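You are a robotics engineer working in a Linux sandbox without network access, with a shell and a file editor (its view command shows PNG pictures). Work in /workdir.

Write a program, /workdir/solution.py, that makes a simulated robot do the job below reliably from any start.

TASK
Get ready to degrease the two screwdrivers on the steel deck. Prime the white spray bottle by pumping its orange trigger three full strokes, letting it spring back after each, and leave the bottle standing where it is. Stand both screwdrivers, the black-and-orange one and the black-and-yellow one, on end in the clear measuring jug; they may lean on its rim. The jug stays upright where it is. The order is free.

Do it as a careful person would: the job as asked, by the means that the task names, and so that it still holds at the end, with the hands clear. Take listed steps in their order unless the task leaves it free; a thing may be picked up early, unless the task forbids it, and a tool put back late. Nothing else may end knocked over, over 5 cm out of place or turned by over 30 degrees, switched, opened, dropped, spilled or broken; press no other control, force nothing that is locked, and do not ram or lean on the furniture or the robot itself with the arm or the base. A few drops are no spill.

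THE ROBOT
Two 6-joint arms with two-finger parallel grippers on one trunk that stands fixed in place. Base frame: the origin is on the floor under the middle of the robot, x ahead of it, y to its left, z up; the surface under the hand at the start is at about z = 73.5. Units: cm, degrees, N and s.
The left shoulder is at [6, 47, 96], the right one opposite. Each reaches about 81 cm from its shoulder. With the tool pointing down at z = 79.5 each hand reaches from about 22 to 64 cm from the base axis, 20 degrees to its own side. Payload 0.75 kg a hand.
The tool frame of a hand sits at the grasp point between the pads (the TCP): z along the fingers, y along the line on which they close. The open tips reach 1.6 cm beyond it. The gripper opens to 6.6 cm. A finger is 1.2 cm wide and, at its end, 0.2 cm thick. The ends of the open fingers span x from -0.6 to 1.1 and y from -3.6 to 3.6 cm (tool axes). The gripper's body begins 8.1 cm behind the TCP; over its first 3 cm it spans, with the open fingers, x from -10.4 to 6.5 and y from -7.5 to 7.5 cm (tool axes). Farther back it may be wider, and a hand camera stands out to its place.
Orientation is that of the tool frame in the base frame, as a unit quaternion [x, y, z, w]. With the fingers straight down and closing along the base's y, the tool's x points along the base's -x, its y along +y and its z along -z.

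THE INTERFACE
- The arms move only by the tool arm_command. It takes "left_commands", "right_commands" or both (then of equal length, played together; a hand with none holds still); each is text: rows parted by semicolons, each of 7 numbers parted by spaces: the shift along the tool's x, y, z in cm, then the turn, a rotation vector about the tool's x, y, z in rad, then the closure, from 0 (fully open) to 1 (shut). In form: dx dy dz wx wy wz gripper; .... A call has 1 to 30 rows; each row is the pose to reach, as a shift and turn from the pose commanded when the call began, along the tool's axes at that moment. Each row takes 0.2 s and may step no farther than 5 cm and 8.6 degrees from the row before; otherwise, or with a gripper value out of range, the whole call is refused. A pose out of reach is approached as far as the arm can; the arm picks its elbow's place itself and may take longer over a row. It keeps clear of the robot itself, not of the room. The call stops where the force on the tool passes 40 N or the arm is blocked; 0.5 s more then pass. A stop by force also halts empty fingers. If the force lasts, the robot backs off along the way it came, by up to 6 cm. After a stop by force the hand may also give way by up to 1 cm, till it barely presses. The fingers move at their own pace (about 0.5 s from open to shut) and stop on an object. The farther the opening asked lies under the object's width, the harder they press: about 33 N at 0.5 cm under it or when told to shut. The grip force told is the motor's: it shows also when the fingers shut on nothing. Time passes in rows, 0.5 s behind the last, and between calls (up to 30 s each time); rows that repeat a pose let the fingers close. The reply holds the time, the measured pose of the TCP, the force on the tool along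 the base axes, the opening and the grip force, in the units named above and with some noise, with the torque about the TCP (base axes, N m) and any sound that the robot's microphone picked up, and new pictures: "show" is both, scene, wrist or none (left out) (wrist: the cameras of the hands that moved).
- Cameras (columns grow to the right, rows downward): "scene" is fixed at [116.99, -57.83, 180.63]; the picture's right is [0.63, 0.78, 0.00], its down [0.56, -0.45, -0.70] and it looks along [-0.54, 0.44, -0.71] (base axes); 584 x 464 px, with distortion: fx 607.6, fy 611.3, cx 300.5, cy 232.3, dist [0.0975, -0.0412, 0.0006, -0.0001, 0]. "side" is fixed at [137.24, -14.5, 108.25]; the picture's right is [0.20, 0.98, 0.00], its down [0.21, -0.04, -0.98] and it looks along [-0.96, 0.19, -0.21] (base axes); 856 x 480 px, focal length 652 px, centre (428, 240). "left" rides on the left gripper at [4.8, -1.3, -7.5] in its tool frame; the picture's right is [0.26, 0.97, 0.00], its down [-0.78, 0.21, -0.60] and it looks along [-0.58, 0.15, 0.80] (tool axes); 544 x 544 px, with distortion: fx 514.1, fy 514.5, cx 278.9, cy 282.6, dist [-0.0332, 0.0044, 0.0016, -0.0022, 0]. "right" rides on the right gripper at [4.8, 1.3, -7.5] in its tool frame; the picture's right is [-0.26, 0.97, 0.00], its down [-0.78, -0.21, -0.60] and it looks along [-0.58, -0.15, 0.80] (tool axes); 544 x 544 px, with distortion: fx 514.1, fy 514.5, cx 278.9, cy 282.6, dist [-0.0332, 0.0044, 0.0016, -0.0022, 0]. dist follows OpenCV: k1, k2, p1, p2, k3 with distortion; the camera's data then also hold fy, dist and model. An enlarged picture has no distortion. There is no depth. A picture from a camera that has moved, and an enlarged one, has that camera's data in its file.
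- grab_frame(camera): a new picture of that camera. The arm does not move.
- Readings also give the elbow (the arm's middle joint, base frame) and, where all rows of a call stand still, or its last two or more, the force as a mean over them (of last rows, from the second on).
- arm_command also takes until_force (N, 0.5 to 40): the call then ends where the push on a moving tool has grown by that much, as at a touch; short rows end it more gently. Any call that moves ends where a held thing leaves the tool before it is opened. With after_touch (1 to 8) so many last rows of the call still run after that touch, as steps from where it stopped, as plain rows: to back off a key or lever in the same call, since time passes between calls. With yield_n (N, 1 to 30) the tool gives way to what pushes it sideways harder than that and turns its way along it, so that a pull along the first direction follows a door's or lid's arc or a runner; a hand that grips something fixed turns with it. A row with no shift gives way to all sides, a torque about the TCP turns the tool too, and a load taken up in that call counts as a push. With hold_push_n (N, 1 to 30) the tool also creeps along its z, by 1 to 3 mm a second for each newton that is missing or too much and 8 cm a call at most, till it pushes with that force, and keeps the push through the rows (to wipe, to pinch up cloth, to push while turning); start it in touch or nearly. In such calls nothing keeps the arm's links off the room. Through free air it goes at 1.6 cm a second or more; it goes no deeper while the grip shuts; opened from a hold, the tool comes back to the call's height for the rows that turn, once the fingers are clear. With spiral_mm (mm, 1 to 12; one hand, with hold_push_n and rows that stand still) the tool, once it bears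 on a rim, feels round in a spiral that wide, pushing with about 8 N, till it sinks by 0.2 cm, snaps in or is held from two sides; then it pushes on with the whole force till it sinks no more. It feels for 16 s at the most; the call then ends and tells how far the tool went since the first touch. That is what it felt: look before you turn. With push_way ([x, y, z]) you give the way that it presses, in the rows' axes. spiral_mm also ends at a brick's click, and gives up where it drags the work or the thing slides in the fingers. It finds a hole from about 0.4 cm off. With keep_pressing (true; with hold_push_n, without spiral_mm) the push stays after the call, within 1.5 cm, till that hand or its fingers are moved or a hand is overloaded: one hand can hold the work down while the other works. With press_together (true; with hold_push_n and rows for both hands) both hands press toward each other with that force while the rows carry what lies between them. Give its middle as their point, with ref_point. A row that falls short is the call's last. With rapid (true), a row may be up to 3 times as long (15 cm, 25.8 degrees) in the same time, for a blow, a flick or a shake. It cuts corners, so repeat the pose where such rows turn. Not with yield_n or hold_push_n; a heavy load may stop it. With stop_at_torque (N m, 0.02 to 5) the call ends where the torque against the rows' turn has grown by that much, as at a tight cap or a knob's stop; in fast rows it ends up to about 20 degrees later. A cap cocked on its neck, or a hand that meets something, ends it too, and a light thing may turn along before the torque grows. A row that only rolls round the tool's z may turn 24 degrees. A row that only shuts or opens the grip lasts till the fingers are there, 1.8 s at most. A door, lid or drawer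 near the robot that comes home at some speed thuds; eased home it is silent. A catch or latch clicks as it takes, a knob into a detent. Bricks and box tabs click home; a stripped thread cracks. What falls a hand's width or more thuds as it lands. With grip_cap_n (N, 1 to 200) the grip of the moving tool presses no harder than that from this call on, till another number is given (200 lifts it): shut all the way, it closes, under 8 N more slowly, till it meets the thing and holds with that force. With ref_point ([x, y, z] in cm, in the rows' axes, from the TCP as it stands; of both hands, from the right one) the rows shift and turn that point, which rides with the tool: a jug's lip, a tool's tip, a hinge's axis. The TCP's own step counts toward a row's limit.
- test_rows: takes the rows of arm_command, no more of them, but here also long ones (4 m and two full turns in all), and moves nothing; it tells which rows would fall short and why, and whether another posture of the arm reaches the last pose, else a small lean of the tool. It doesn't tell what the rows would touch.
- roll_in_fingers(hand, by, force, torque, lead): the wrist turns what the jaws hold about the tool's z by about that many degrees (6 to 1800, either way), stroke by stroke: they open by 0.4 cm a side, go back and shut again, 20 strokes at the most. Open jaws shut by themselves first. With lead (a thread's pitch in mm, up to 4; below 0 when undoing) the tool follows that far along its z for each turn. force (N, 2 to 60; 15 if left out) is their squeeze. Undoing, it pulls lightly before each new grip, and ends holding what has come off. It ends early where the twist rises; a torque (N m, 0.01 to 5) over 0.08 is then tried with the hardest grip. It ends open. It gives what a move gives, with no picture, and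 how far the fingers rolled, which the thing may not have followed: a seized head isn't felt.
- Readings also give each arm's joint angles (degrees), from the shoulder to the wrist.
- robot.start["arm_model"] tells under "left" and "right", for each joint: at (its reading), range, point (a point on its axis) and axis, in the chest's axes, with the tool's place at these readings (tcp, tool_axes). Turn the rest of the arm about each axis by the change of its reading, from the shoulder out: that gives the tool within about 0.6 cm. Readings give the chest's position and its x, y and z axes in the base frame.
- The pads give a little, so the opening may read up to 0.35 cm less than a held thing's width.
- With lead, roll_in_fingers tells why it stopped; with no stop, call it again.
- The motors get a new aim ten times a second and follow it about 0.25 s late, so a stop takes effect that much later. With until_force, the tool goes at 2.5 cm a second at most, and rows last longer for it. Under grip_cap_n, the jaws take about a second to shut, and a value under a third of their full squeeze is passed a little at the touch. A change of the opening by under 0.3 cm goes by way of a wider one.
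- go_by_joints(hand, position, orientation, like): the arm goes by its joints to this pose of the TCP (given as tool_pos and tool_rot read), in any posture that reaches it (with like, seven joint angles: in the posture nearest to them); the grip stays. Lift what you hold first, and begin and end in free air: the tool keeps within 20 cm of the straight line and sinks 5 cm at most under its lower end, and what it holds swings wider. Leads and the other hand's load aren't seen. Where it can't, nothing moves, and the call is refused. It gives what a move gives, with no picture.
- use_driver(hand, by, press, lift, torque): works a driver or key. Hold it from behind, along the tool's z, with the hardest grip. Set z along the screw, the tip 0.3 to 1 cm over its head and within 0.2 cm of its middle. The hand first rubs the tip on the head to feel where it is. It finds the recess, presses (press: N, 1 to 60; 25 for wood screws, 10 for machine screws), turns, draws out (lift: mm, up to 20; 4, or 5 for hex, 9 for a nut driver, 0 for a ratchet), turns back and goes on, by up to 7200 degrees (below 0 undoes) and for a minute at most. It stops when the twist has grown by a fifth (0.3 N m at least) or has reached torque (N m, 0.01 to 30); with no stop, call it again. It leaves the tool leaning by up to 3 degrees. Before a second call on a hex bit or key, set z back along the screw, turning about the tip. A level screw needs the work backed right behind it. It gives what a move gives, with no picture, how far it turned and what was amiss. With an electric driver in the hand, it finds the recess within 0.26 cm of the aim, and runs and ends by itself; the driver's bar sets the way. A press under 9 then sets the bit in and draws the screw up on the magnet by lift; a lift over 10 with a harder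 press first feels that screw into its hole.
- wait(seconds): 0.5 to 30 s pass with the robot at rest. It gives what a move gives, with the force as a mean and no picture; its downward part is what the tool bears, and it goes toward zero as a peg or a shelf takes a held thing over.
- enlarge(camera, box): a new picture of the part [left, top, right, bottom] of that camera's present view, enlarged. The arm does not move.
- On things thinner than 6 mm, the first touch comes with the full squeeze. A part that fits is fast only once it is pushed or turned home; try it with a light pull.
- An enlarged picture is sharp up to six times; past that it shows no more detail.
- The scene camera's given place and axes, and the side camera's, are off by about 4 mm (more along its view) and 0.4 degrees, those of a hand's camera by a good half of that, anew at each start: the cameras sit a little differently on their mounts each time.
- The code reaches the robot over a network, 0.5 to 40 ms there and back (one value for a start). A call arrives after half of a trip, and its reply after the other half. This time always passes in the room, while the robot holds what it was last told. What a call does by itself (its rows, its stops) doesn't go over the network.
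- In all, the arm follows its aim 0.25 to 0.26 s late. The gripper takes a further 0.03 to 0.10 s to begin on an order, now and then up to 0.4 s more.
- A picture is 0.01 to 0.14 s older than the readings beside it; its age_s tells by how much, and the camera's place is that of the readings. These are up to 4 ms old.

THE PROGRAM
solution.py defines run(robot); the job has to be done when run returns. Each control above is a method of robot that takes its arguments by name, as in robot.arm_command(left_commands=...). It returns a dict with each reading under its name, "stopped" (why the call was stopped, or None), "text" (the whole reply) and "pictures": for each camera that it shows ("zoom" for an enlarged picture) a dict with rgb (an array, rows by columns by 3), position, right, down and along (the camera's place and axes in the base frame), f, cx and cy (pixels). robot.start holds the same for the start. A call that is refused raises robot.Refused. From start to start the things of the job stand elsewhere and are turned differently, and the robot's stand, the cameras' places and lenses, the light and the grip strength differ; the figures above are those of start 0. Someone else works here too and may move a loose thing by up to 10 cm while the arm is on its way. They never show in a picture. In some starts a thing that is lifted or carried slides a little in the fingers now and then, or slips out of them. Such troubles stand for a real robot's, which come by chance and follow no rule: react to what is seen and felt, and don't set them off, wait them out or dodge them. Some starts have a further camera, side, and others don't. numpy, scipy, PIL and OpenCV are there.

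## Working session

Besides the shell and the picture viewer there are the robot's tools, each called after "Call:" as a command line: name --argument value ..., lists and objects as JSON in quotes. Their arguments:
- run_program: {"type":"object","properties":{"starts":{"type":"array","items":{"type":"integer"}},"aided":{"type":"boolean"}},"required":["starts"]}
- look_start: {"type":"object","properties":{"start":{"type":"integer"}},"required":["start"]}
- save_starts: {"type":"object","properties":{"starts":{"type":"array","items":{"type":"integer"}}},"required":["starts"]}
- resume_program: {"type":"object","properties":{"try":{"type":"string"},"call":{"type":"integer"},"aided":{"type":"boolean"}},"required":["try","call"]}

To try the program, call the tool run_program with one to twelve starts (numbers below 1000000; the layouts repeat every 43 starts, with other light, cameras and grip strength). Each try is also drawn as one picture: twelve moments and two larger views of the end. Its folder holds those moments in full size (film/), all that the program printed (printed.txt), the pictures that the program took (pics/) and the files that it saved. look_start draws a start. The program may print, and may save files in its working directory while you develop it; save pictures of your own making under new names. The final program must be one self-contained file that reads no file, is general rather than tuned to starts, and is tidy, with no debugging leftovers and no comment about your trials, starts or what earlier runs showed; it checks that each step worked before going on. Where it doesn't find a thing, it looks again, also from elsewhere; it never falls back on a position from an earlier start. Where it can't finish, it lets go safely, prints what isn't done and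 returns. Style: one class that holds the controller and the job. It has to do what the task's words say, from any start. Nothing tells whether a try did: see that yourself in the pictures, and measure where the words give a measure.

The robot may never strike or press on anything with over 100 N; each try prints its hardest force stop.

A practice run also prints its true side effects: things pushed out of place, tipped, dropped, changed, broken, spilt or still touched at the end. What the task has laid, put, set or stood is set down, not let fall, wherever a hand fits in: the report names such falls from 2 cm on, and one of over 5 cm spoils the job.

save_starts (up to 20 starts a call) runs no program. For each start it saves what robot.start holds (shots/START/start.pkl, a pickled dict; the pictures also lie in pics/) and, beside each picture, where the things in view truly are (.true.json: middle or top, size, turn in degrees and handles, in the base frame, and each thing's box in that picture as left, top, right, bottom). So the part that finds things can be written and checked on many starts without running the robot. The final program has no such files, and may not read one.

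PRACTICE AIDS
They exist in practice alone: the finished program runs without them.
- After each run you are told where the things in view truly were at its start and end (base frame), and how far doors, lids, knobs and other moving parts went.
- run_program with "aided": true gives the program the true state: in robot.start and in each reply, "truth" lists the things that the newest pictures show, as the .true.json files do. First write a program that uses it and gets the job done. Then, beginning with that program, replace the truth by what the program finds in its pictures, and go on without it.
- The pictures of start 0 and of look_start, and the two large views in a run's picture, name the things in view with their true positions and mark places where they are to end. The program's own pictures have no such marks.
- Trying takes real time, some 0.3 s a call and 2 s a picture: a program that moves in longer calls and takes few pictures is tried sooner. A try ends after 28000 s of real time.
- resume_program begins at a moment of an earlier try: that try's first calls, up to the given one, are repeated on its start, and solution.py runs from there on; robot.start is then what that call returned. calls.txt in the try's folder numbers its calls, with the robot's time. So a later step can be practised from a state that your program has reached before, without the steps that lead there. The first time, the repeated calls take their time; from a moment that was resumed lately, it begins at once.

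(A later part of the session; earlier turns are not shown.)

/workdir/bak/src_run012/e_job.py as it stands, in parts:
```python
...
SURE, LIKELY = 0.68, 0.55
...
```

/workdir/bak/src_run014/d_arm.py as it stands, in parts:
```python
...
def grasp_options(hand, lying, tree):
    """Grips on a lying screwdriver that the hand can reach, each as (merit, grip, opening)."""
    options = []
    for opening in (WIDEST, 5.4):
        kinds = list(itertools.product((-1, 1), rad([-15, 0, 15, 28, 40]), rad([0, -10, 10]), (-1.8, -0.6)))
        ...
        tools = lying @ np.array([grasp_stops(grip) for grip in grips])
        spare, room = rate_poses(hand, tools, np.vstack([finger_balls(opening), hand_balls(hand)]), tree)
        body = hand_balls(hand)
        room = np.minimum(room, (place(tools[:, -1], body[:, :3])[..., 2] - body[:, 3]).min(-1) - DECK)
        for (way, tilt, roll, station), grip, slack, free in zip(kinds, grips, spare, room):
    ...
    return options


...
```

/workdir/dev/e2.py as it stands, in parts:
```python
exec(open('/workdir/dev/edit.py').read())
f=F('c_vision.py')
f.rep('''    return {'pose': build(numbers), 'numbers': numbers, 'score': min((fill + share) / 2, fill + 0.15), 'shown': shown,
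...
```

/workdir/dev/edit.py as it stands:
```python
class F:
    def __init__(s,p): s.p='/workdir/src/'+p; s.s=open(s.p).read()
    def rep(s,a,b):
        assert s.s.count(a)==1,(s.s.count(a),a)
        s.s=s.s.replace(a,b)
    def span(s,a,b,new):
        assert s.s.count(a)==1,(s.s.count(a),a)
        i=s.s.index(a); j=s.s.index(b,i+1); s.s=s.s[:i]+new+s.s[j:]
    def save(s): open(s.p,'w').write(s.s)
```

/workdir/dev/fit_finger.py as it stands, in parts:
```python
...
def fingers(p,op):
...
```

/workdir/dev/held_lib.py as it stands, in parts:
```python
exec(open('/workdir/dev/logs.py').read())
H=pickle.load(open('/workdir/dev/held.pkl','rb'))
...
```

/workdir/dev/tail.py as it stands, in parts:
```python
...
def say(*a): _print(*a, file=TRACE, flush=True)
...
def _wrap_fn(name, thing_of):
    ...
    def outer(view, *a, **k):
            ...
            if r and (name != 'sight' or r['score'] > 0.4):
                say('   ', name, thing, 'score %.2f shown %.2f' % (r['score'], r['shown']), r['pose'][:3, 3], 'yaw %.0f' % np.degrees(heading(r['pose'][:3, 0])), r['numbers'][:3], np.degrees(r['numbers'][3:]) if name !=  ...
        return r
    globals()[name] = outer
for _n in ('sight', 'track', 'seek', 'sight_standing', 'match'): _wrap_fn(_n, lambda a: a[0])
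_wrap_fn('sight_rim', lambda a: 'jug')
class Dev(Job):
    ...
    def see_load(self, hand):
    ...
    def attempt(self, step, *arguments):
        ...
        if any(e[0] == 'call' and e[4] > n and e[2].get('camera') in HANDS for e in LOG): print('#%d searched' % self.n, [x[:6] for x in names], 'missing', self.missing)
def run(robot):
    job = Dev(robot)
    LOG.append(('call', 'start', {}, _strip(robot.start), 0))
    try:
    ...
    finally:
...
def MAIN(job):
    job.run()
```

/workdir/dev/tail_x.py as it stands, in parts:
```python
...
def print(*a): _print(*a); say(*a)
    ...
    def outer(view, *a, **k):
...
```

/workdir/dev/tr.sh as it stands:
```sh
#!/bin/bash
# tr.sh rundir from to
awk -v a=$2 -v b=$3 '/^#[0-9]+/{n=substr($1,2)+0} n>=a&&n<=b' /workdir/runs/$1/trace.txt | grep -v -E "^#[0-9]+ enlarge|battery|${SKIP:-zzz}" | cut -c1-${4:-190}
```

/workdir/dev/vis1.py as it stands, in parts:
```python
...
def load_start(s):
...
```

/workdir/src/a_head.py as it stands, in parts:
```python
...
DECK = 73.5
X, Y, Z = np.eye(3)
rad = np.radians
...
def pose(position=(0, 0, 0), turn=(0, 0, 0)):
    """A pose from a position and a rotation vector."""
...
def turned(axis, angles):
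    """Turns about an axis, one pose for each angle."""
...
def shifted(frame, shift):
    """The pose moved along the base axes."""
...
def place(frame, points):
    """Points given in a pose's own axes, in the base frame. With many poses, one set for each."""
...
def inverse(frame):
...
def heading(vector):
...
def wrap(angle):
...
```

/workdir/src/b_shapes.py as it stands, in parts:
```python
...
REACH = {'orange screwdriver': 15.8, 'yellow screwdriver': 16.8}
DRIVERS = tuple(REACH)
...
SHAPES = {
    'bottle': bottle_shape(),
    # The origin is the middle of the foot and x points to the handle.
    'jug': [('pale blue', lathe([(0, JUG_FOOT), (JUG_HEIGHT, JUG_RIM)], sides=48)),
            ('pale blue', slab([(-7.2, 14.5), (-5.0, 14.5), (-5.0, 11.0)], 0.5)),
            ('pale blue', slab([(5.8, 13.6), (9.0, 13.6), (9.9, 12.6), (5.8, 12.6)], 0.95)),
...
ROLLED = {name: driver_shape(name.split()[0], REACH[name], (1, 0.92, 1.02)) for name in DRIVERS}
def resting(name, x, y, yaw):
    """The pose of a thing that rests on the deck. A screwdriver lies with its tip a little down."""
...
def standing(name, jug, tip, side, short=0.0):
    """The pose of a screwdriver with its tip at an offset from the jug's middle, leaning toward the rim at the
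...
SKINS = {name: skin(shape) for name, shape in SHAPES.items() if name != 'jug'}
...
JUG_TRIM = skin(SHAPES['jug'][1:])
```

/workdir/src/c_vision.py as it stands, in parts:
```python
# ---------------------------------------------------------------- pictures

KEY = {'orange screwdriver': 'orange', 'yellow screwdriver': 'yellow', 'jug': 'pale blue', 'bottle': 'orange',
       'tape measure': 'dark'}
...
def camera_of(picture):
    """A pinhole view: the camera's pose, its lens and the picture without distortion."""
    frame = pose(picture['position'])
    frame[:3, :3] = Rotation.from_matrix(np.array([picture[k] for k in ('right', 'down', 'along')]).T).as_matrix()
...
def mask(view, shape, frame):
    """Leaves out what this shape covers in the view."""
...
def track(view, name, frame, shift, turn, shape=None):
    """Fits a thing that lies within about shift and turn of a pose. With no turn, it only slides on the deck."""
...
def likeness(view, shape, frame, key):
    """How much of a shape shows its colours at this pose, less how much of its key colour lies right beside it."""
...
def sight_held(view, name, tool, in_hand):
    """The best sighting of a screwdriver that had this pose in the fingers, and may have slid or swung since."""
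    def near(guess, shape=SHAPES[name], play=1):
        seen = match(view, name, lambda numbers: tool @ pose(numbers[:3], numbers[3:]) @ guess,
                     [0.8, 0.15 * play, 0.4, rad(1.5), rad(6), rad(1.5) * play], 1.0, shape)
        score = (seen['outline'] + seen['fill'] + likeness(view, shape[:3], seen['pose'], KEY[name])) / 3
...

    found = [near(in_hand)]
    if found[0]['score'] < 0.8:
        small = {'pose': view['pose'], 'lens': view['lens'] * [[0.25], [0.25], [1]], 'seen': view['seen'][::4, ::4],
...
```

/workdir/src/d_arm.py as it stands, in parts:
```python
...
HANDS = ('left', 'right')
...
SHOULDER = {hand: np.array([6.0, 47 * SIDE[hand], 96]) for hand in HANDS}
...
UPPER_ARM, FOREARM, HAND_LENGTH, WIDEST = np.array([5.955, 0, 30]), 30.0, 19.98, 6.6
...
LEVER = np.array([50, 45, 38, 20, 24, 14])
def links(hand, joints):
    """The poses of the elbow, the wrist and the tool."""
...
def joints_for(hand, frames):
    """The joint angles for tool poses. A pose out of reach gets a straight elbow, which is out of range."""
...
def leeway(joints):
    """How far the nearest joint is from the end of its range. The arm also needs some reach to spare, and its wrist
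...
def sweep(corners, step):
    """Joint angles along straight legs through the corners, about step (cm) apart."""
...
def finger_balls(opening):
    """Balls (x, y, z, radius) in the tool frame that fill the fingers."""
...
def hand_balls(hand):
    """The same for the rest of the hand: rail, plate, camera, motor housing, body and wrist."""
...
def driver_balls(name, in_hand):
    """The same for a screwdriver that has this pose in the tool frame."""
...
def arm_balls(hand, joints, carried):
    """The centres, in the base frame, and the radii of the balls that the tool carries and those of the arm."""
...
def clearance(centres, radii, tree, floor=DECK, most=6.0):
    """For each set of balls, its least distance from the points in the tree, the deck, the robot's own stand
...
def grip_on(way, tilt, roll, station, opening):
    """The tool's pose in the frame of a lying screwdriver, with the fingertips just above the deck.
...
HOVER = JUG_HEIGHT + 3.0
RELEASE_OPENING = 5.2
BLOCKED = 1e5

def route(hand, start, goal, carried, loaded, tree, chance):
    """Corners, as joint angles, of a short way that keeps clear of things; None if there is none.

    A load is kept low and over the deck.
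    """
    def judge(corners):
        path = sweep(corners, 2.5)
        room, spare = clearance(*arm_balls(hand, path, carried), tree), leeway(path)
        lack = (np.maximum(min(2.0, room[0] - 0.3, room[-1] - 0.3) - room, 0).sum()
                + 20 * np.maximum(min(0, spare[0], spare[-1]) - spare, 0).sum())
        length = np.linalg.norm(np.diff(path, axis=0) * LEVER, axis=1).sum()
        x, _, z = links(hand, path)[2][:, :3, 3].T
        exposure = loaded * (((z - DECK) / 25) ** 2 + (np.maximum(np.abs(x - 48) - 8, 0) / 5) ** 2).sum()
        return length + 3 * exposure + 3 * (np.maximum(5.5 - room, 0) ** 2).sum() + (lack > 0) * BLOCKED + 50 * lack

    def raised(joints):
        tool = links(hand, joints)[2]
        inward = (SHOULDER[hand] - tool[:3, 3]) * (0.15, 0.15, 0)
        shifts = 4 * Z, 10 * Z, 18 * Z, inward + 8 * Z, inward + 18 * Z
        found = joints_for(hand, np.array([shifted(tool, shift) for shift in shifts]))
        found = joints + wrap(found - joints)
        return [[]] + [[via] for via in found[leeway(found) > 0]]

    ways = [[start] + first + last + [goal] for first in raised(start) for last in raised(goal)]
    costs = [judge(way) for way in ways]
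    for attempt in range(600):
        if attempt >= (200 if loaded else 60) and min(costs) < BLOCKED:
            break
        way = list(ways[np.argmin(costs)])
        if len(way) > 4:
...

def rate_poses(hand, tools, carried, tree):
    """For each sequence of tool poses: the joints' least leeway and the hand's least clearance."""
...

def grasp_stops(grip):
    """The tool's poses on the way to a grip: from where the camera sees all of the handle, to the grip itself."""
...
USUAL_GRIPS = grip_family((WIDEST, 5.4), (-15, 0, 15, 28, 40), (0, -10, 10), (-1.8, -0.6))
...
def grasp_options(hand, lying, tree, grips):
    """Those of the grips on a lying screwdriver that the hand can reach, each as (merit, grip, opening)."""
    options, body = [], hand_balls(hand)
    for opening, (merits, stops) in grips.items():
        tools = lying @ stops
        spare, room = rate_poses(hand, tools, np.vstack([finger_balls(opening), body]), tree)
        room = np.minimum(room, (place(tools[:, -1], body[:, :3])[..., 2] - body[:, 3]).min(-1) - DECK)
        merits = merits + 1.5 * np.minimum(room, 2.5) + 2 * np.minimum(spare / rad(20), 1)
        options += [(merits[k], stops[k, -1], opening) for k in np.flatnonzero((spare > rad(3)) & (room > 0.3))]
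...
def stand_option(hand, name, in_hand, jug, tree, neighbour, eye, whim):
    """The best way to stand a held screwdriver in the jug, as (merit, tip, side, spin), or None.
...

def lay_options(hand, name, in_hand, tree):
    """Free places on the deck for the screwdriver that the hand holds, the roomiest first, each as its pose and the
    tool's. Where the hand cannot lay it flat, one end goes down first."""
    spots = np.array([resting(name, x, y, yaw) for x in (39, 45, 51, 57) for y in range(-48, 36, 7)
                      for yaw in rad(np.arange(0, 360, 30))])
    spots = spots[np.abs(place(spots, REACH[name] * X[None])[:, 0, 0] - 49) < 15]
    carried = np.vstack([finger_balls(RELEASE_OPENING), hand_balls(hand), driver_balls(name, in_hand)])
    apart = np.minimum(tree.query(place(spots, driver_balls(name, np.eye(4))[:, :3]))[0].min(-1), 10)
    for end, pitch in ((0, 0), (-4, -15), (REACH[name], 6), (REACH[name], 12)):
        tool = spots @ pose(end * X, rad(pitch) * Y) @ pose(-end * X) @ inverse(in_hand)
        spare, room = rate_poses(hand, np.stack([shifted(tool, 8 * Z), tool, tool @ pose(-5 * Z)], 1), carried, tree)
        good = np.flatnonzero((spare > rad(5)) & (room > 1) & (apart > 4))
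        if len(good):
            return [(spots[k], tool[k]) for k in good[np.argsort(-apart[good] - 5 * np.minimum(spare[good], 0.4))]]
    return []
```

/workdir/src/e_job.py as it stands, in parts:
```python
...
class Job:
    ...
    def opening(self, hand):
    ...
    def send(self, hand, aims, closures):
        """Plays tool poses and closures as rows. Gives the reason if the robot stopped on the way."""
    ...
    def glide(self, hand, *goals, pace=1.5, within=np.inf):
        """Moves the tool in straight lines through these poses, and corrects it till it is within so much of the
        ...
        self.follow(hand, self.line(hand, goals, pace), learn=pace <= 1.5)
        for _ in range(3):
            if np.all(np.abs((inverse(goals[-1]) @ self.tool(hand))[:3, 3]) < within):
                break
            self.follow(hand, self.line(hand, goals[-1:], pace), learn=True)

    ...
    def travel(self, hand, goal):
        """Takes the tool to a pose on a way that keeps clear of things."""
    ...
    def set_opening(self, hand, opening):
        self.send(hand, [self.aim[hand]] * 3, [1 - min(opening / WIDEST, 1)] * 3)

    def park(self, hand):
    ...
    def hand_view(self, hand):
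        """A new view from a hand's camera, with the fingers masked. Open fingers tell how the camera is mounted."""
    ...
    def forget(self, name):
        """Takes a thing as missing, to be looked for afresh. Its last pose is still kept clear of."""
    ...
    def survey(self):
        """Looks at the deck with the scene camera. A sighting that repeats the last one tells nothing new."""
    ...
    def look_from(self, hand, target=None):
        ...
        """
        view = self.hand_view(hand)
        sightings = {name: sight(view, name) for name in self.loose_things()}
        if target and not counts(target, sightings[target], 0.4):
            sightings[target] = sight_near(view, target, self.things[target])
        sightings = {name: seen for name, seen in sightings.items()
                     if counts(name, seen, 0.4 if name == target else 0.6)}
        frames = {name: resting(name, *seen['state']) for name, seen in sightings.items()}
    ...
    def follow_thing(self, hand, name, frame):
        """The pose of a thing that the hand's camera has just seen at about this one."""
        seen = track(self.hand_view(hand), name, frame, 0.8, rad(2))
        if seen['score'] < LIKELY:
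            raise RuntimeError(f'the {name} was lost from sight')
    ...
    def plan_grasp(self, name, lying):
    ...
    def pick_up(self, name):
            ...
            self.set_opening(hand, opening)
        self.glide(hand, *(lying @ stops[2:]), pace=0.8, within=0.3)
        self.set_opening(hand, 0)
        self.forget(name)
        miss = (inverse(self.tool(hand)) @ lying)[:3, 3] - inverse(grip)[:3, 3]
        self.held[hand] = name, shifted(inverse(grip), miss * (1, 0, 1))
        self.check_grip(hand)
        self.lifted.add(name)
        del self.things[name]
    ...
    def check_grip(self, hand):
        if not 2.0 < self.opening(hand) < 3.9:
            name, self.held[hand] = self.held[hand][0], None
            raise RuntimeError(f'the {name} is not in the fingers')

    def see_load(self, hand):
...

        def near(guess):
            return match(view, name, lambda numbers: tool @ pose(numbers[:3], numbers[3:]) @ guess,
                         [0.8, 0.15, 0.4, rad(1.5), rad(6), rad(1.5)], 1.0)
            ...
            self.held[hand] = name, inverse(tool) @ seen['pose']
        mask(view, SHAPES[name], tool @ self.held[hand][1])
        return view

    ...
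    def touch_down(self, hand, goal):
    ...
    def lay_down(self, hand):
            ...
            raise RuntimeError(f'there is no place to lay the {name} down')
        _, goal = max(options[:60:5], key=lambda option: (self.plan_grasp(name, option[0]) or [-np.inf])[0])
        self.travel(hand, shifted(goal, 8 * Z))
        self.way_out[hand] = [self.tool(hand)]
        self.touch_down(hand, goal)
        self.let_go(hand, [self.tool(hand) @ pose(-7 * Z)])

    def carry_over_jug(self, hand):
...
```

```bash
cd /workdir && cat > dev/e3.py <<'E'
exec(open('/workdir/dev/edit.py').read())
f=F('c_vision.py')
f.rep('''    found = [near(in_hand)]
    if found[0]['score'] < 0.8:''','''    found = [near(in_hand), {'pose': tool @ in_hand}]
    found[1]['score'] = 0.6 * likeness(view, SHAPES[name][:3], tool @ in_hand, KEY[name])
    if found[0]['score'] < 0.8:''')
f.rep('''"""The best sighting of a screwdriver that had this pose in the fingers, and may have slid or swung since."""''',
'''"""The best sighting of a screwdriver that had this pose in the fingers, and may have slid or swung since.

    Where the picture tells little and doesn't speak against that pose, it stays.
    """''')
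f.save()
f=F('d_arm.py')
f.span('def route(','    costs = [judge(way) for way in ways]','''def route(hand, start, goal, carried, loaded, tree, chance):
    """Corners, as joint angles, of a short way that keeps clear of things; None if there is none.

    A load is kept low and over the deck, and with room to swing down in the fingers.
    """
    def judge(corners):
        path = sweep(corners, 2.5)
        room, spare = clearance(*arm_balls(hand, path, carried), tree), leeway(path)
        lack = (np.maximum(min(2.0, room[0] - 0.3, room[-1] - 0.3) - room, 0).sum()
                + 20 * np.maximum(min(0, spare[0], spare[-1]) - spare, 0).sum())
        cost = np.linalg.norm(np.diff(path, axis=0) * LEVER, axis=1).sum() + 5 * ((6 - room) ** 2).sum()
        if loaded:
            points = links(hand, path)[2][:, :3, 3]
            below = tree.query(points[:, None] - np.outer((7, 12, 17), Z), distance_upper_bound=5)[0].min(1)
            cost += 3 * (((points[:, 2] - DECK) / 25) ** 2 + (np.maximum(np.abs(points[:, 0] - 48) - 8, 0) / 5) ** 2
                         + np.maximum(5 - below, 0) ** 2).sum()
        return cost + (lack > 0) * BLOCKED + 50 * lack

    def raised(joints, other):
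        tool, far = links(hand, [joints, other])[2]
        inward, onward = (SHOULDER[hand] - tool[:3, 3]) * (0.15, 0.15, 0), (far - tool)[:3, 3] * (1, 1, 0)
        onward *= 13 / max(np.linalg.norm(onward), 13)
        shifts = 4 * Z, 10 * Z, 18 * Z, inward + 8 * Z, inward + 18 * Z, onward + 3 * Z
        found = joints_for(hand, np.array([shifted(tool, shift) for shift in shifts]))
        found = joints + wrap(found - joints)
        return [[]] + [[via] for via in found[leeway(found) > 0]]

    ways = [[start] + first + last + [goal] for first in raised(start, goal) for last in raised(goal, start)]
''')
f.save()
E
python dev/e3.py && cat > dev/t_route.py <<'E'
exec(open('/workdir/dev/logs.py').read())
import time
new_route=route
src=open('/workdir/bak/src_run017/d_arm.py').read(); exec(src[src.index('def route('):src.index('def rate_poses(')]); old_route=route
def tree(T,skip=()):
    return cKDTree(np.vstack([place(F,SKINS[n]) for n,F in T.items() if n not in skip]+[place(T['jug'],JUG_TRIM)]))
def swung(h,p,ih,tr):
    tools=links(h,p)[2]; out=[]
    for t in tools:
        y=t[:3,1]; d=-Z+y*y[2]; d/=max(np.linalg.norm(d),1e-6); a=(t@ih)[:3,0]
        pts=[t[:3,3]+r*(m/np.linalg.norm(m)) for s in (0.33,0.66,1) for m in [a*(1-s)+d*s] for r in (6,10,14,17.5)]
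        pts=np.array(pts); pts=pts[pts[:,2]>DECK]
        out.append(tr.query(pts)[0].min()-0.4 if len(pts) else 9)
    return np.array(out)
R=[]; rng=np.random.default_rng(0)
for s in range(int(sys.argv[1]),33,2):
    if s==6: continue
    d,T=load_start(s); eye=np.array(d['pictures']['scene']['position']); pairs=[]
    for h in HANDS:
        for n in DRIVERS:
            tr=tree(T,[n]); o=sorted(grasp_options(h,T[n],tr,USUAL_GRIPS),key=lambda x:-x[0])
            for m,g,op in o[:1]+o[len(o)//3:len(o)//3+1]:
                st=stand_option(h,n,inverse(g),T['jug'],tr,None,eye,np.zeros)
                if st:
                    D=standing(n,T['jug'],st[1],st[2],1.5)@turned(X,st[3])
                    pairs.append((h,shifted(T[n]@g,8*Z),shifted(D@g,HOVER*Z),np.vstack([finger_balls(3.2),hand_balls(h),driver_balls(n,inverse(g))]),tr,inverse(g)))
    for h,a,b,car,tr,ih in pairs:
        row=[]
        for fn in (old_route,new_route):
            t0=time.time(); r=fn(h,joints_for(h,a),joints_for(h,b),car,True,tr,rng); dt=time.time()-t0
            p=sweep(r,1); P=links(h,p)[2][:,:3,3]; row+=[clearance(*arm_balls(h,p,car),tr).min(),swung(h,p[12:],ih,tr).min(),len(p),P[:,0].min(),P[:,0].max(),P[:,2].max(),dt]
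        R.append(row)
R=np.array(R); print(len(R),'clear swung len xmin xmax zmax time'); print(np.percentile(R,[2,10,25,50,90,98],axis=0).round(1))
E
(python dev/t_route.py 0 > v/r0.txt & python dev/t_route.py 1 > v/r1.txt; wait; cat v/r0.txt v/r1.txt)
```

```text
73 clear swung len xmin xmax zmax time
[[  2.5  -0.3  50.4  32.5  47.4 108.6   0.7   2.5  -0.3  58.4  31.1  47.3 109.9   0.6]
 [  3.6  -0.2  56.   34.5  50.7 109.3   0.7   3.7   0.   65.2  33.6  50.7 111.6   0.7]
 [  3.9  -0.1  62.   35.9  52.5 111.4   0.8   4.3   0.5  71.   34.8  52.1 112.6   0.8]
 [  4.2   1.5  71.   38.5  54.  112.7   1.    4.8   2.7  81.   38.4  54.  113.8   1. ]
 [  5.    3.6  96.   50.   58.3 117.7   1.4   5.5   4.6 103.8  50.   58.  119.6   1.4]
 [  5.7   4.3 100.6  53.8  60.7 121.6   1.5   5.7   5.3 121.6  52.6  60.7 127.5   1.7]]
72 clear swung len xmin xmax zmax time
[[  3.5  -0.3  52.   31.6  46.9 107.6   0.8   3.6  -0.2  54.8  31.6  46.1 111.    0.7]
 [  3.7  -0.3  55.   33.1  49.9 109.    0.8   4.1  -0.   64.   33.   49.6 111.5   0.9]
 [  4.1  -0.2  62.8  35.1  53.  112.4   0.9   4.5   0.6  66.   35.1  52.6 112.5   0.9]
 [  4.6   0.6  72.5  37.8  55.6 113.5   1.    4.8   2.   78.   37.9  55.3 114.9   1. ]
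 [  5.5   3.8  93.   50.5  61.1 118.6   1.2   5.5   4.5 101.9  49.2  61.1 118.6   1.3]
 [  5.5   4.4 106.3  52.8  65.3 119.6   1.5   5.8   4.9 115.7  54.6  65.3 127.3   1.7]]
```

```bash
cd /workdir && cat > dev/e4.py <<'E'
exec(open('/workdir/dev/edit.py').read())
f=F('d_arm.py')
f.span('def lay_options(','    return []','''def lay_options(hand, name, in_hand, tree):
    """Free places on the deck for the screwdriver that the hand holds, the roomiest first, each as its pose and the
    tool's way down. Where the hand cannot lay it flat, one end goes down first and it turns in the fingers."""
    spots = np.array([resting(name, x, y, yaw) for x in (39, 45, 51, 57) for y in range(-48, 36, 7)
                      for yaw in rad(np.arange(0, 360, 30))])
    spots = spots[np.abs(place(spots, REACH[name] * X[None])[:, 0, 0] - 49) < 15]
    carried = np.vstack([finger_balls(RELEASE_OPENING), hand_balls(hand)])
    apart = np.minimum(tree.query(place(spots, driver_balls(name, np.eye(4))[:, :3]))[0].min(-1), 10)
    pinch = place(inverse(in_hand), (0.3, 0, 1)) * X
    axis = in_hand[1, :3] * np.sign(in_hand[1, 1])
    for pitch in rad([0, -15, 12, 25, 40, 55, 70, 85]):
        grip = pose(pinch, pitch * axis) @ pose(-pinch) @ inverse(in_hand)
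        end = (REACH[name] if pitch > 0 else -4.5) * X
        arc = [place(pose(end, share * pitch * axis), pinch - end) - pinch for share in (1, 0.75, 0.5, 0.25, 0)]
        ways = np.stack([spots @ shifted(grip, shift) for shift in [arc[0] + 8 * Z] + arc], 1)
        spare, room = rate_poses(hand, np.concatenate([ways, ways[:, -1:] @ pose(-5 * Z)], 1), carried, tree)
        good = np.flatnonzero((spare > rad(5)) & (room > 1) & (apart > 4))
        if len(good) and height_over_deck(hand, spots[0] @ grip) > 1:
            return [(spots[k], ways[k]) for k in good[np.argsort(-apart[good] - 5 * np.minimum(spare[good], 0.4))]]
''')
f.rep('''def grasp_stops(grip):''','''def height_over_deck(hand, tools):
    """How far the hand, less its fingers, is above the deck at these poses."""
    balls = hand_balls(hand)
    return (place(tools, balls[:, :3])[..., 2] - balls[:, 3]).min(-1) - DECK


def grasp_stops(grip):''')
f.rep('''    options, body = [], hand_balls(hand)
''','''    options = []
''')
f.rep('''        spare, room = rate_poses(hand, tools, np.vstack([finger_balls(opening), body]), tree)
        room = np.minimum(room, (place(tools[:, -1], body[:, :3])[..., 2] - body[:, 3]).min(-1) - DECK)
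''','''        spare, room = rate_poses(hand, tools, np.vstack([finger_balls(opening), hand_balls(hand)]), tree)
        room = np.minimum(room, height_over_deck(hand, tools[:, -1]))
''')
f.save()
f=F('e_job.py')
f.rep('''        self.send(hand, [self.aim[hand]] * 3, [1 - min(opening / WIDEST, 1)] * 3)
''','''        for _ in range(3):
            if not self.send(hand, [self.aim[hand]] * 3, [1 - min(opening / WIDEST, 1)] * 3):
                return
''')
f.rep('''        seen = track(self.hand_view(hand), name, frame, 0.8, rad(2))
        if seen['score'] < LIKELY:''','''        view = self.hand_view(hand)
        seen = track(view, name, frame, 0.8, rad(2))
        if name in DRIVERS:
            rolled = track(view, name, seen['pose'], 0.8, rad(2), ROLLED[name])
            seen = rolled if rolled['score'] > seen['score'] + 0.02 else seen
        if seen['score'] < LIKELY:''')
f.rep('''        self.glide(hand, *(lying @ stops[2:]), pace=0.8, within=0.3)
        self.set_opening(hand, 0)
        self.forget(name)
        miss = (inverse(self.tool(hand)) @ lying)[:3, 3] - inverse(grip)[:3, 3]
        self.held[hand] = name, shifted(inverse(grip), miss * (1, 0, 1))
        self.check_grip(hand)
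''','''        self.glide(hand, *(lying @ stops[2:]), pace=0.8, within=(0.4, 0.3, 1))
        if self.tool(hand)[2, 3] > (lying @ grip)[2, 3] + 0.25 and self.reading[hand + '_wrist_force'][2] < 8:
            self.glide(hand, lying @ grip, pace=0.8)
        self.set_opening(hand, 0)
        self.forget(name)
        if not (2.7 if self.failures < 3 else 2.0) < self.opening(hand) < 3.9:
            raise RuntimeError(f'the fingers did not get a good hold of the {name}')
        miss = (inverse(self.tool(hand)) @ lying)[:3, 3] - inverse(grip)[:3, 3]
        self.held[hand] = name, shifted(inverse(grip), miss * (1, 0, 1))
''')
f.rep('''        if not 2.0 < self.opening(hand) < 3.9:
            name, self.held[hand] = self.held[hand][0], None
            raise RuntimeError(f'the {name} is not in the fingers')''','''        if self.opening(hand) < 0.3:
            name, self.held[hand] = self.held[hand][0], None
            raise RuntimeError(f'the {name} has left the fingers')''')
f.span('''
        def near(guess):''','''        mask(view, SHAPES[name], tool @ self.held[hand][1])
''','''        self.held[hand] = name, inverse(tool) @ sight_held(view, name, tool, in_hand)['pose']
''')
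f.rep('''        _, goal = max(options[:60:5], key=lambda option: (self.plan_grasp(name, option[0]) or [-np.inf])[0])
        self.travel(hand, shifted(goal, 8 * Z))
        self.way_out[hand] = [self.tool(hand)]
        self.touch_down(hand, goal)
        self.let_go(hand, [self.tool(hand) @ pose(-7 * Z)])
''','''        lying, way = max(options[:60:5], key=lambda option: (self.plan_grasp(name, option[0]) or [-np.inf])[0])
        self.travel(hand, way[0])
        self.way_out[hand] = [self.tool(hand)]
        self.glide(hand, *way[1:-1] + pose(Z) - pose(), pace=0.8)
        self.touch_down(hand, way[-1])
        self.held[hand] = name, inverse(way[-1]) @ lying
        self.let_go(hand, [self.tool(hand) @ pose(-7 * Z)])
''')
f.rep('''*way[1:-1] + pose(Z) - pose(), pace''','''*shifted(way[1:-1], Z), pace''')
f.save()
E
cat dev/edit.py; python dev/e4.py; sed -n '/def lay_options/,$p' src/d_arm.py; sed -n '/def see_load/,/def see_error/p' src/e_job.py
```

```text
class F:
    def __init__(s,p): s.p='/workdir/src/'+p; s.s=open(s.p).read()
    def rep(s,a,b):
        assert s.s.count(a)==1,(s.s.count(a),a)
        s.s=s.s.replace(a,b)
    def span(s,a,b,new):
        assert s.s.count(a)==1,(s.s.count(a),a)
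        i=s.s.index(a); j=s.s.index(b,i+1); s.s=s.s[:i]+new+s.s[j:]
    def save(s): open(s.p,'w').write(s.s)
def lay_options(hand, name, in_hand, tree):
    """Free places on the deck for the screwdriver that the hand holds, the roomiest first, each as its pose and the
    tool's way down. Where the hand cannot lay it flat, one end goes down first and it turns in the fingers."""
    spots = np.array([resting(name, x, y, yaw) for x in (39, 45, 51, 57) for y in range(-48, 36, 7)
                      for yaw in rad(np.arange(0, 360, 30))])
    spots = spots[np.abs(place(spots, REACH[name] * X[None])[:, 0, 0] - 49) < 15]
    carried = np.vstack([finger_balls(RELEASE_OPENING), hand_balls(hand)])
    apart = np.minimum(tree.query(place(spots, driver_balls(name, np.eye(4))[:, :3]))[0].min(-1), 10)
    pinch = place(inverse(in_hand), (0.3, 0, 1)) * X
    axis = in_hand[1, :3] * np.sign(in_hand[1, 1])
    for pitch in rad([0, -15, 12, 25, 40, 55, 70, 85]):
        grip = pose(pinch, pitch * axis) @ pose(-pinch) @ inverse(in_hand)
        end = (REACH[name] if pitch > 0 else -4.5) * X
        arc = [place(pose(end, share * pitch * axis), pinch - end) - pinch for share in (1, 0.75, 0.5, 0.25, 0)]
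        ways = np.stack([spots @ shifted(grip, shift) for shift in [arc[0] + 8 * Z] + arc], 1)
        spare, room = rate_poses(hand, np.concatenate([ways, ways[:, -1:] @ pose(-5 * Z)], 1), carried, tree)
        good = np.flatnonzero((spare > rad(5)) & (room > 1) & (apart > 4))
        if len(good) and height_over_deck(hand, spots[0] @ grip) > 1:
            return [(spots[k], ways[k]) for k in good[np.argsort(-apart[good] - 5 * np.minimum(spare[good], 0.4))]]
    return []
    def see_load(self, hand):
        """Checks that the screwdriver is still held, and sees how it lies in the fingers. Gives the view."""
        self.check_grip(hand)
        name, in_hand = self.held[hand]
        view, tool = self.hand_view(hand), self.tool(hand)
        self.held[hand] = name, inverse(tool) @ sight_held(view, name, tool, in_hand)['pose']
        mask(view, SHAPES[name], tool @ self.held[hand][1])
        return view

    def see_error(self, hand, error):
```

```bash
cd /workdir && cat build.sh && python - <<'E'
import re
s=open('dev/tail.py').read()
s=s.replace("for _n in ('sight', 'track', 'seek', 'sight_standing', 'match'): _wrap_fn(_n, lambda a: a[0])","for _n in ('sight', 'track', 'seek', 'sight_standing', 'sight_held'): _wrap_fn(_n, lambda a: a[0])")
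s=s.replace("say('   ', name, thing, 'score %.2f shown %.2f' % (r['score'], r['shown']), r['pose'][:3, 3], 'yaw %.0f' % np.degrees(heading(r['pose'][:3, 0])), r['numbers'][:3], np.degrees(r['numbers'][3:]) if name != 'sight' else '')",
"say('   ', name, thing, 'score %.2f shown %.2f' % (r['score'], r.get('shown', -1)), r['pose'][:3, 3], 'yaw %.0f' % np.degrees(heading(r['pose'][:3, 0])), r.get('numbers', np.zeros(6))[:3], np.degrees(r.get('numbers', np.zeros(6))[3:]) if name != 'sight' else '')")
open('dev/tail.py','w').write(s)
t=s.replace('''def run(robot):
    job = Dev(robot)''','''def run(robot):
    robot.start['pictures'] = {c: robot.grab_frame(camera=c)['pictures'][c] for c in ('scene', 'left', 'right')}
    job = Dev(robot)''').replace('''    job.run()''','''    name = 'orange screwdriver'
    job.greys['right'] = job.greys['left']
    job.closure['right'] = 1
    job.aim['right'] = shifted(job.aim['right'], 0 * Z)
    job.held['right'] = name, inverse(grip_on(-1, 0, 0, -1.2, 5.4))
    job.lifted.add(name); job.strokes = 3
    job.see_load('right')
    job.survey(); print(job.things.keys(), job.held['right'][1][:3, 0])
    if 'jug' not in job.things: job.things['jug'] = resting('jug', 60.8, -6.4, 0)
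    if 'bottle' not in job.things: job.things['bottle'] = resting('bottle', 56.5, 17, 0)
    job.attempt(job.lay_down, 'right')
    job.work(lambda: name in job.in_jug, job.stand, name)''')
open('dev/tail_swing.py','w').write(t)
E
./build.sh dev/tail_swing.py; sed -n 100,110p runs/017_start66/calls.txt | cut -c1-150
```

```text
#!/bin/bash
# usage: build.sh [extra dev files...]
cd /workdir
python - "$@" <<'P'
import sys,glob
parts=[open(f).read().strip('\n') for f in sorted(glob.glob('src/*.py'))+sys.argv[1:]]
open('solution.py','w').write('\n\n\n'.join(parts)+'\n')
P
python -c "import ast;ast.parse(open('/workdir/solution.py').read())" && wc -l solution.py
1667 solution.py
100 120.2 s grab_frame
101 120.3 s grab_frame
102 120.5 s enlarge
103 120.8 s enlarge
104 120.9 s enlarge
105 129.9 s arm_command
106 129.9 s grab_frame
107 130.9 s grab_frame
108 131.2 s enlarge
109 131.4 s enlarge
110 131.6 s enlarge
```

Call:
resume_program --try "017_start66" --call 105 --aided true

```text
start 66: the program ran to its end; ended at 246 s after 83 calls; force stops 1, the hardest at 40 N; side effects: jug was pushed out of place; picture: runs/018_start66/film.png
truly, at the start (base frame, cm): spray bottle trigger middle [51.5, 17.1, 96.0], turned to -0.0 degrees (shut 0.0, open 20.0); cross screwdriver middle [43.8, -36.7, 75.0], turned 0.0 degrees; jug top [59.1, -10.6, 73.9], turned 179.0 degrees; flat screwdriver middle [37.8, -25.3, 75.0], turned 25.0 degrees; tape measure middle [41.5, -48.2, 76.8], turned 90.0 degrees; spray bottle middle [51.5, 20.7, 87.0], turned 90.0 degrees; measuring jug middle [57.6, -10.6, 80.7], turned 179.0 degrees
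truly, at the end (base frame, cm): spray bottle trigger middle [51.6, 16.3, 96.0], turned to -0.0 degrees (shut 0.0, open 20.0); cross screwdriver middle [61.6, -5.8, 82.8], turned 5.0 degrees; jug top [62.2, -6.7, 73.9], turned 168.0 degrees; flat screwdriver middle [37.2, -25.4, 75.0], turned 27.0 degrees; tape measure middle [41.5, -48.2, 76.8], turned 90.0 degrees; spray bottle middle [51.8, 20.0, 87.0], turned 87.0 degrees
truly, parts that move: spray bottle trigger turns from 0 (shut) to 20 (open) degrees: -0 at the start, -0 to 20 on the way, -0 at the end
#1 slid [-0.8 -0.2 -1.1] [-3. 93. -3.]
dict_keys(['bottle', 'jug', 'tape measure']) [ 0.06 -0.07  1.  ]
#31 pick orange right m 32.7 way -1 tilt 27 roll 0 g -2.2 o 6.6
#45 slid [-0.8 -0.   0.5] [0. 2. 2.]
```

```bash
cd /workdir && SKIP='sight ' dev/tr.sh 018_start66 0 48 200 | grep -v "grab_frame scene" | awk '!/truth/ || !s[$0]++'
```

```text
#1 grab_frame right
      truth spray bottle trigger [51.6, 16.3, 96.0] [[51.6, 15.7, 95.5]] -0.0
      truth cross screwdriver [64.4, -5.8, 102.0] 67.0 67 [95.5, 108.5] [[62.5, -10.5, 104.5]]
      truth jug 168.0
      truth flat screwdriver [37.8, -25.3, 75.0] 25.0 0 [73.5, 76.6] [[32.3, -27.8, 75.0]]
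      truth measuring jug [60.8, -6.4, 80.7] 168.0 0 [73.5, 88.0] [[52.9, -4.7, 81.5]]
      truth spray bottle [51.8, 20.0, 87.0] 87.0 0 [73.5, 100.5]
    sight_held orange screwdriver score 0.53 shown 1.00 [ 62.35 -10.25 105.88] yaw 63 [ 0.01 -0.03 -0.01] [ 1.14  0.33 -0.02]
    load [-0.39 -0.2   1.76] change [-0.81 -0.2  -1.14] [-3.1  93.45 -3.04]
#1 slid [-0.8 -0.2 -1.1] [-3. 93. -3.]
      truth cross screwdriver [64.4, -5.8, 101.9] 67.0 66 [95.3, 108.4] [[62.5, -10.5, 104.4]]
      truth cross screwdriver [64.4, -5.8, 101.8] 67.0 66 [95.3, 108.4] [[62.5, -10.5, 104.4]]
      truth cross screwdriver [64.4, -5.8, 101.8] 67.0 66 [95.3, 108.4] [[62.5, -10.5, 104.3]]
dict_keys(['bottle', 'jug', 'tape measure']) [ 0.06 -0.07  1.  ]
STEP lay_down ['right']
#7 grab_frame right
    sight_held orange screwdriver score 0.57 shown 1.00 [ 62.34 -10.23 105.69] yaw 63 [-0.01  0.    0.01] [-0.21 -0.25  0.1 ]
    load [-0.57 -0.18  1.81] change [0.04 0.02 0.18] [ 0.97 -0.79 -0.4 ]
#9 t156 r 37 [ 38.33 -17.23  93.63] miss [-0.17  0.07 -0.05] o 2.32 32.3 F [1.4, 0.6, 3.4]
#10 t161 r 23 [ 39.08 -21.44  79.21] miss [0.18 0.16 0.1 ] o 2.32 32.5 F [-11.5, -3.6, 6.0]
#11 t163 r 6 [ 39.23 -21.79  76.57] miss [0.26 0.18 0.32] o 2.32 33.3 F [-9.6, -2.5, 7.9]
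#12 t165 r 5 [ 39.03 -21.9   75.61] miss [0.06 0.07 0.06] o 2.32 33.1 F [-9.2, -2.1, 8.1]
#13 t166 r 4 [ 39.13 -21.76  75.48] miss [0.16 0.21 0.63] o 2.32 33.3 F [-14.6, -3.6, 18.2]
#14 t167 r 1 [ 39.15 -21.71  75.48] miss [0.02 0.05 0.  ] o 2.32 32.4 F [-9.4, -2.8, 10.7]
    touched at 0.2317608513978513
      truth cross screwdriver [39.2, -13.4, 75.5] 90.0 98 [71.9, 79.1] [[39.1, -19.0, 76.5]]
      truth flat screwdriver [37.9, -25.2, 75.0] 24.0 5 [73.0, 77.1] [[32.4, -27.7, 75.2]]
      truth tape measure [41.5, -48.2, 76.8] 90.0 1 [73.5, 80.2]
#17 t172 r 11 [ 39.17 -27.07  79.57] miss [-0.3   0.05 -0.34] o 5.23 0.1 F [9.9, 2.7, -11.8]
#18 t178 r 22 [ 26.71 -47.22 105.8 ] miss [-0.29 -0.22 -0.2 ] o 5.23 0.0 F [3.8, 0.7, -7.2]
      truth cross screwdriver [39.3, -13.5, 74.7] 91.0 101 [72.1, 77.4] [[39.3, -19.1, 75.1]]
      truth flat screwdriver [37.2, -25.4, 75.0] 27.0 0 [73.5, 76.6] [[31.8, -28.2, 75.0]]
STEP stand ['orange screwdriver']
#31 pick orange right m 32.7 way -1 tilt 27 roll 0 g -2.2 o 6.6
#32 t189 r 17 [ 38.72 -29.6   84.89] miss [-0.29 -0.02 -0.16] o 6.62 0.1 F [3.3, -0.4, 7.4]
#39 grab_frame right
#40 t193 r 8 [ 39.69 -22.89  79.09] miss [-0.18  0.01 -0.08] o 6.62 0.1 F [-10.4, -7.2, 5.5]
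#41 grab_frame right
    track orange screwdriver score 0.77 shown 1.00 [ 39.45 -18.25  74.46] yaw 92 [-0.22 -0.56  0.37] [ 0.45 -0.65  0.11]
    track orange screwdriver score 0.74 shown 1.00 [ 39.39 -19.24  75.08] yaw 92 [-0.04 -0.99  0.55] [-1.    0.1  -0.25]
#42 t196 r 9 [ 39.56 -20.32  75.44] miss [0.04 0.13 0.06] o 6.62 0.0 F [-8.4, -6.2, 6.9]
#44 t201 r 13 [ 39.71 -20.25  83.51] miss [ 0.06 -0.01  0.06] o 2.84 33.1 F [-1.0, 0.9, -11.3]
#45 grab_frame right
      truth cross screwdriver [39.5, -13.4, 82.8] 93.0 101 [80.1, 85.4] [[39.7, -19.0, 83.2]]
    sight_held orange screwdriver score 0.75 shown 0.96 [ 39.68 -19.02  83.07] yaw 93 [ 0.38 -0.06 -0.88] [-0.87  1.97 -1.42]
    load [-0.93 -0.    0.92] change [-0.78 -0.    0.52] [0.1  1.97 1.66]
#45 slid [-0.8 -0.   0.5] [0. 2. 2.]
      truth cross screwdriver [39.5, -13.3, 82.9] 93.0 100 [80.2, 85.6] [[39.8, -19.0, 83.3]]
```

View /workdir/runs/018_start66/film.png

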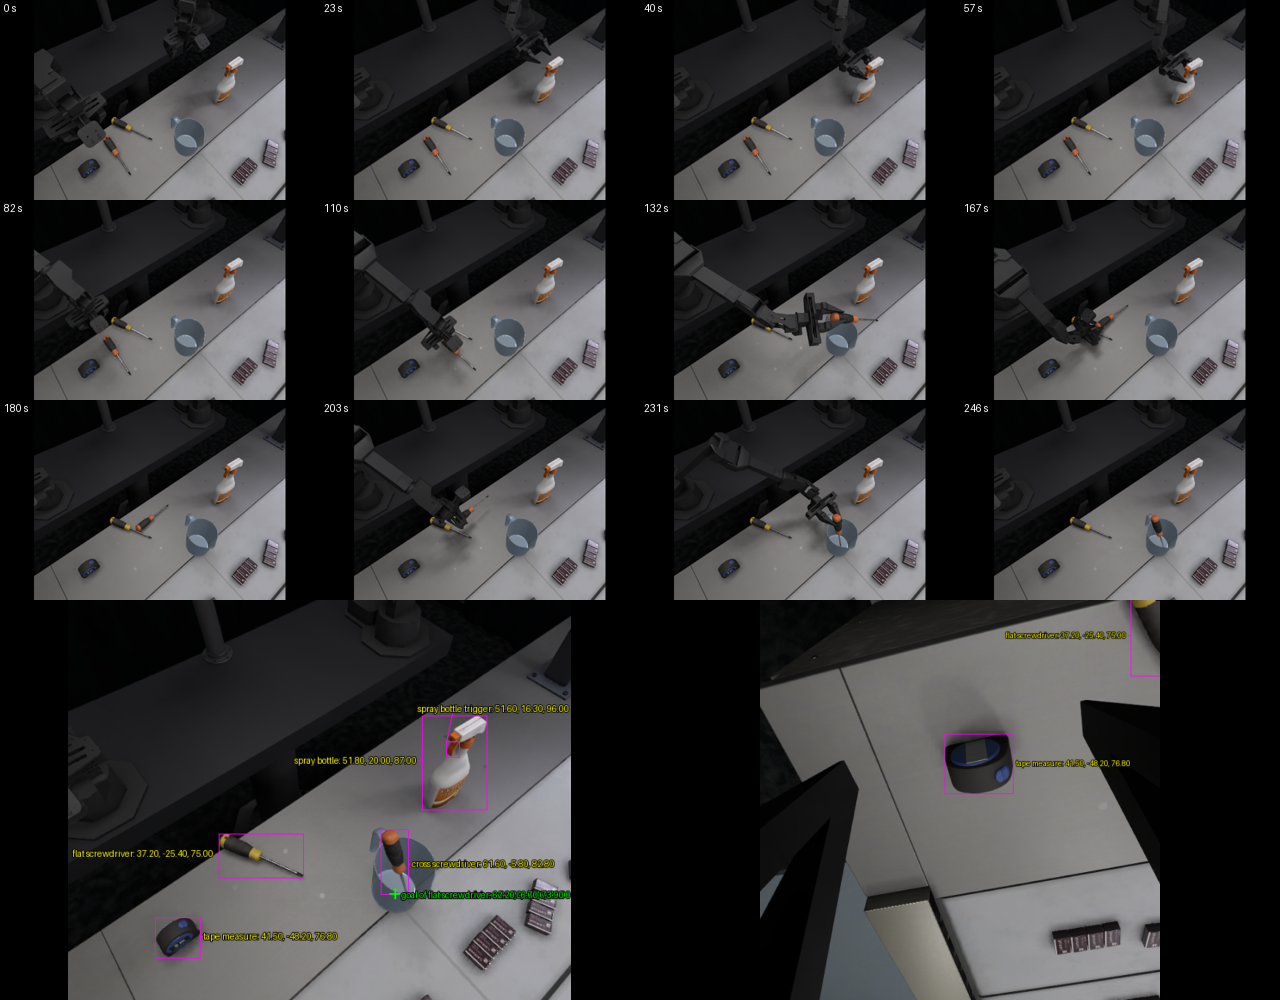

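```bash
cd /workdir && ./build.sh dev/tail.py
```

```text
1655 solution.py
```

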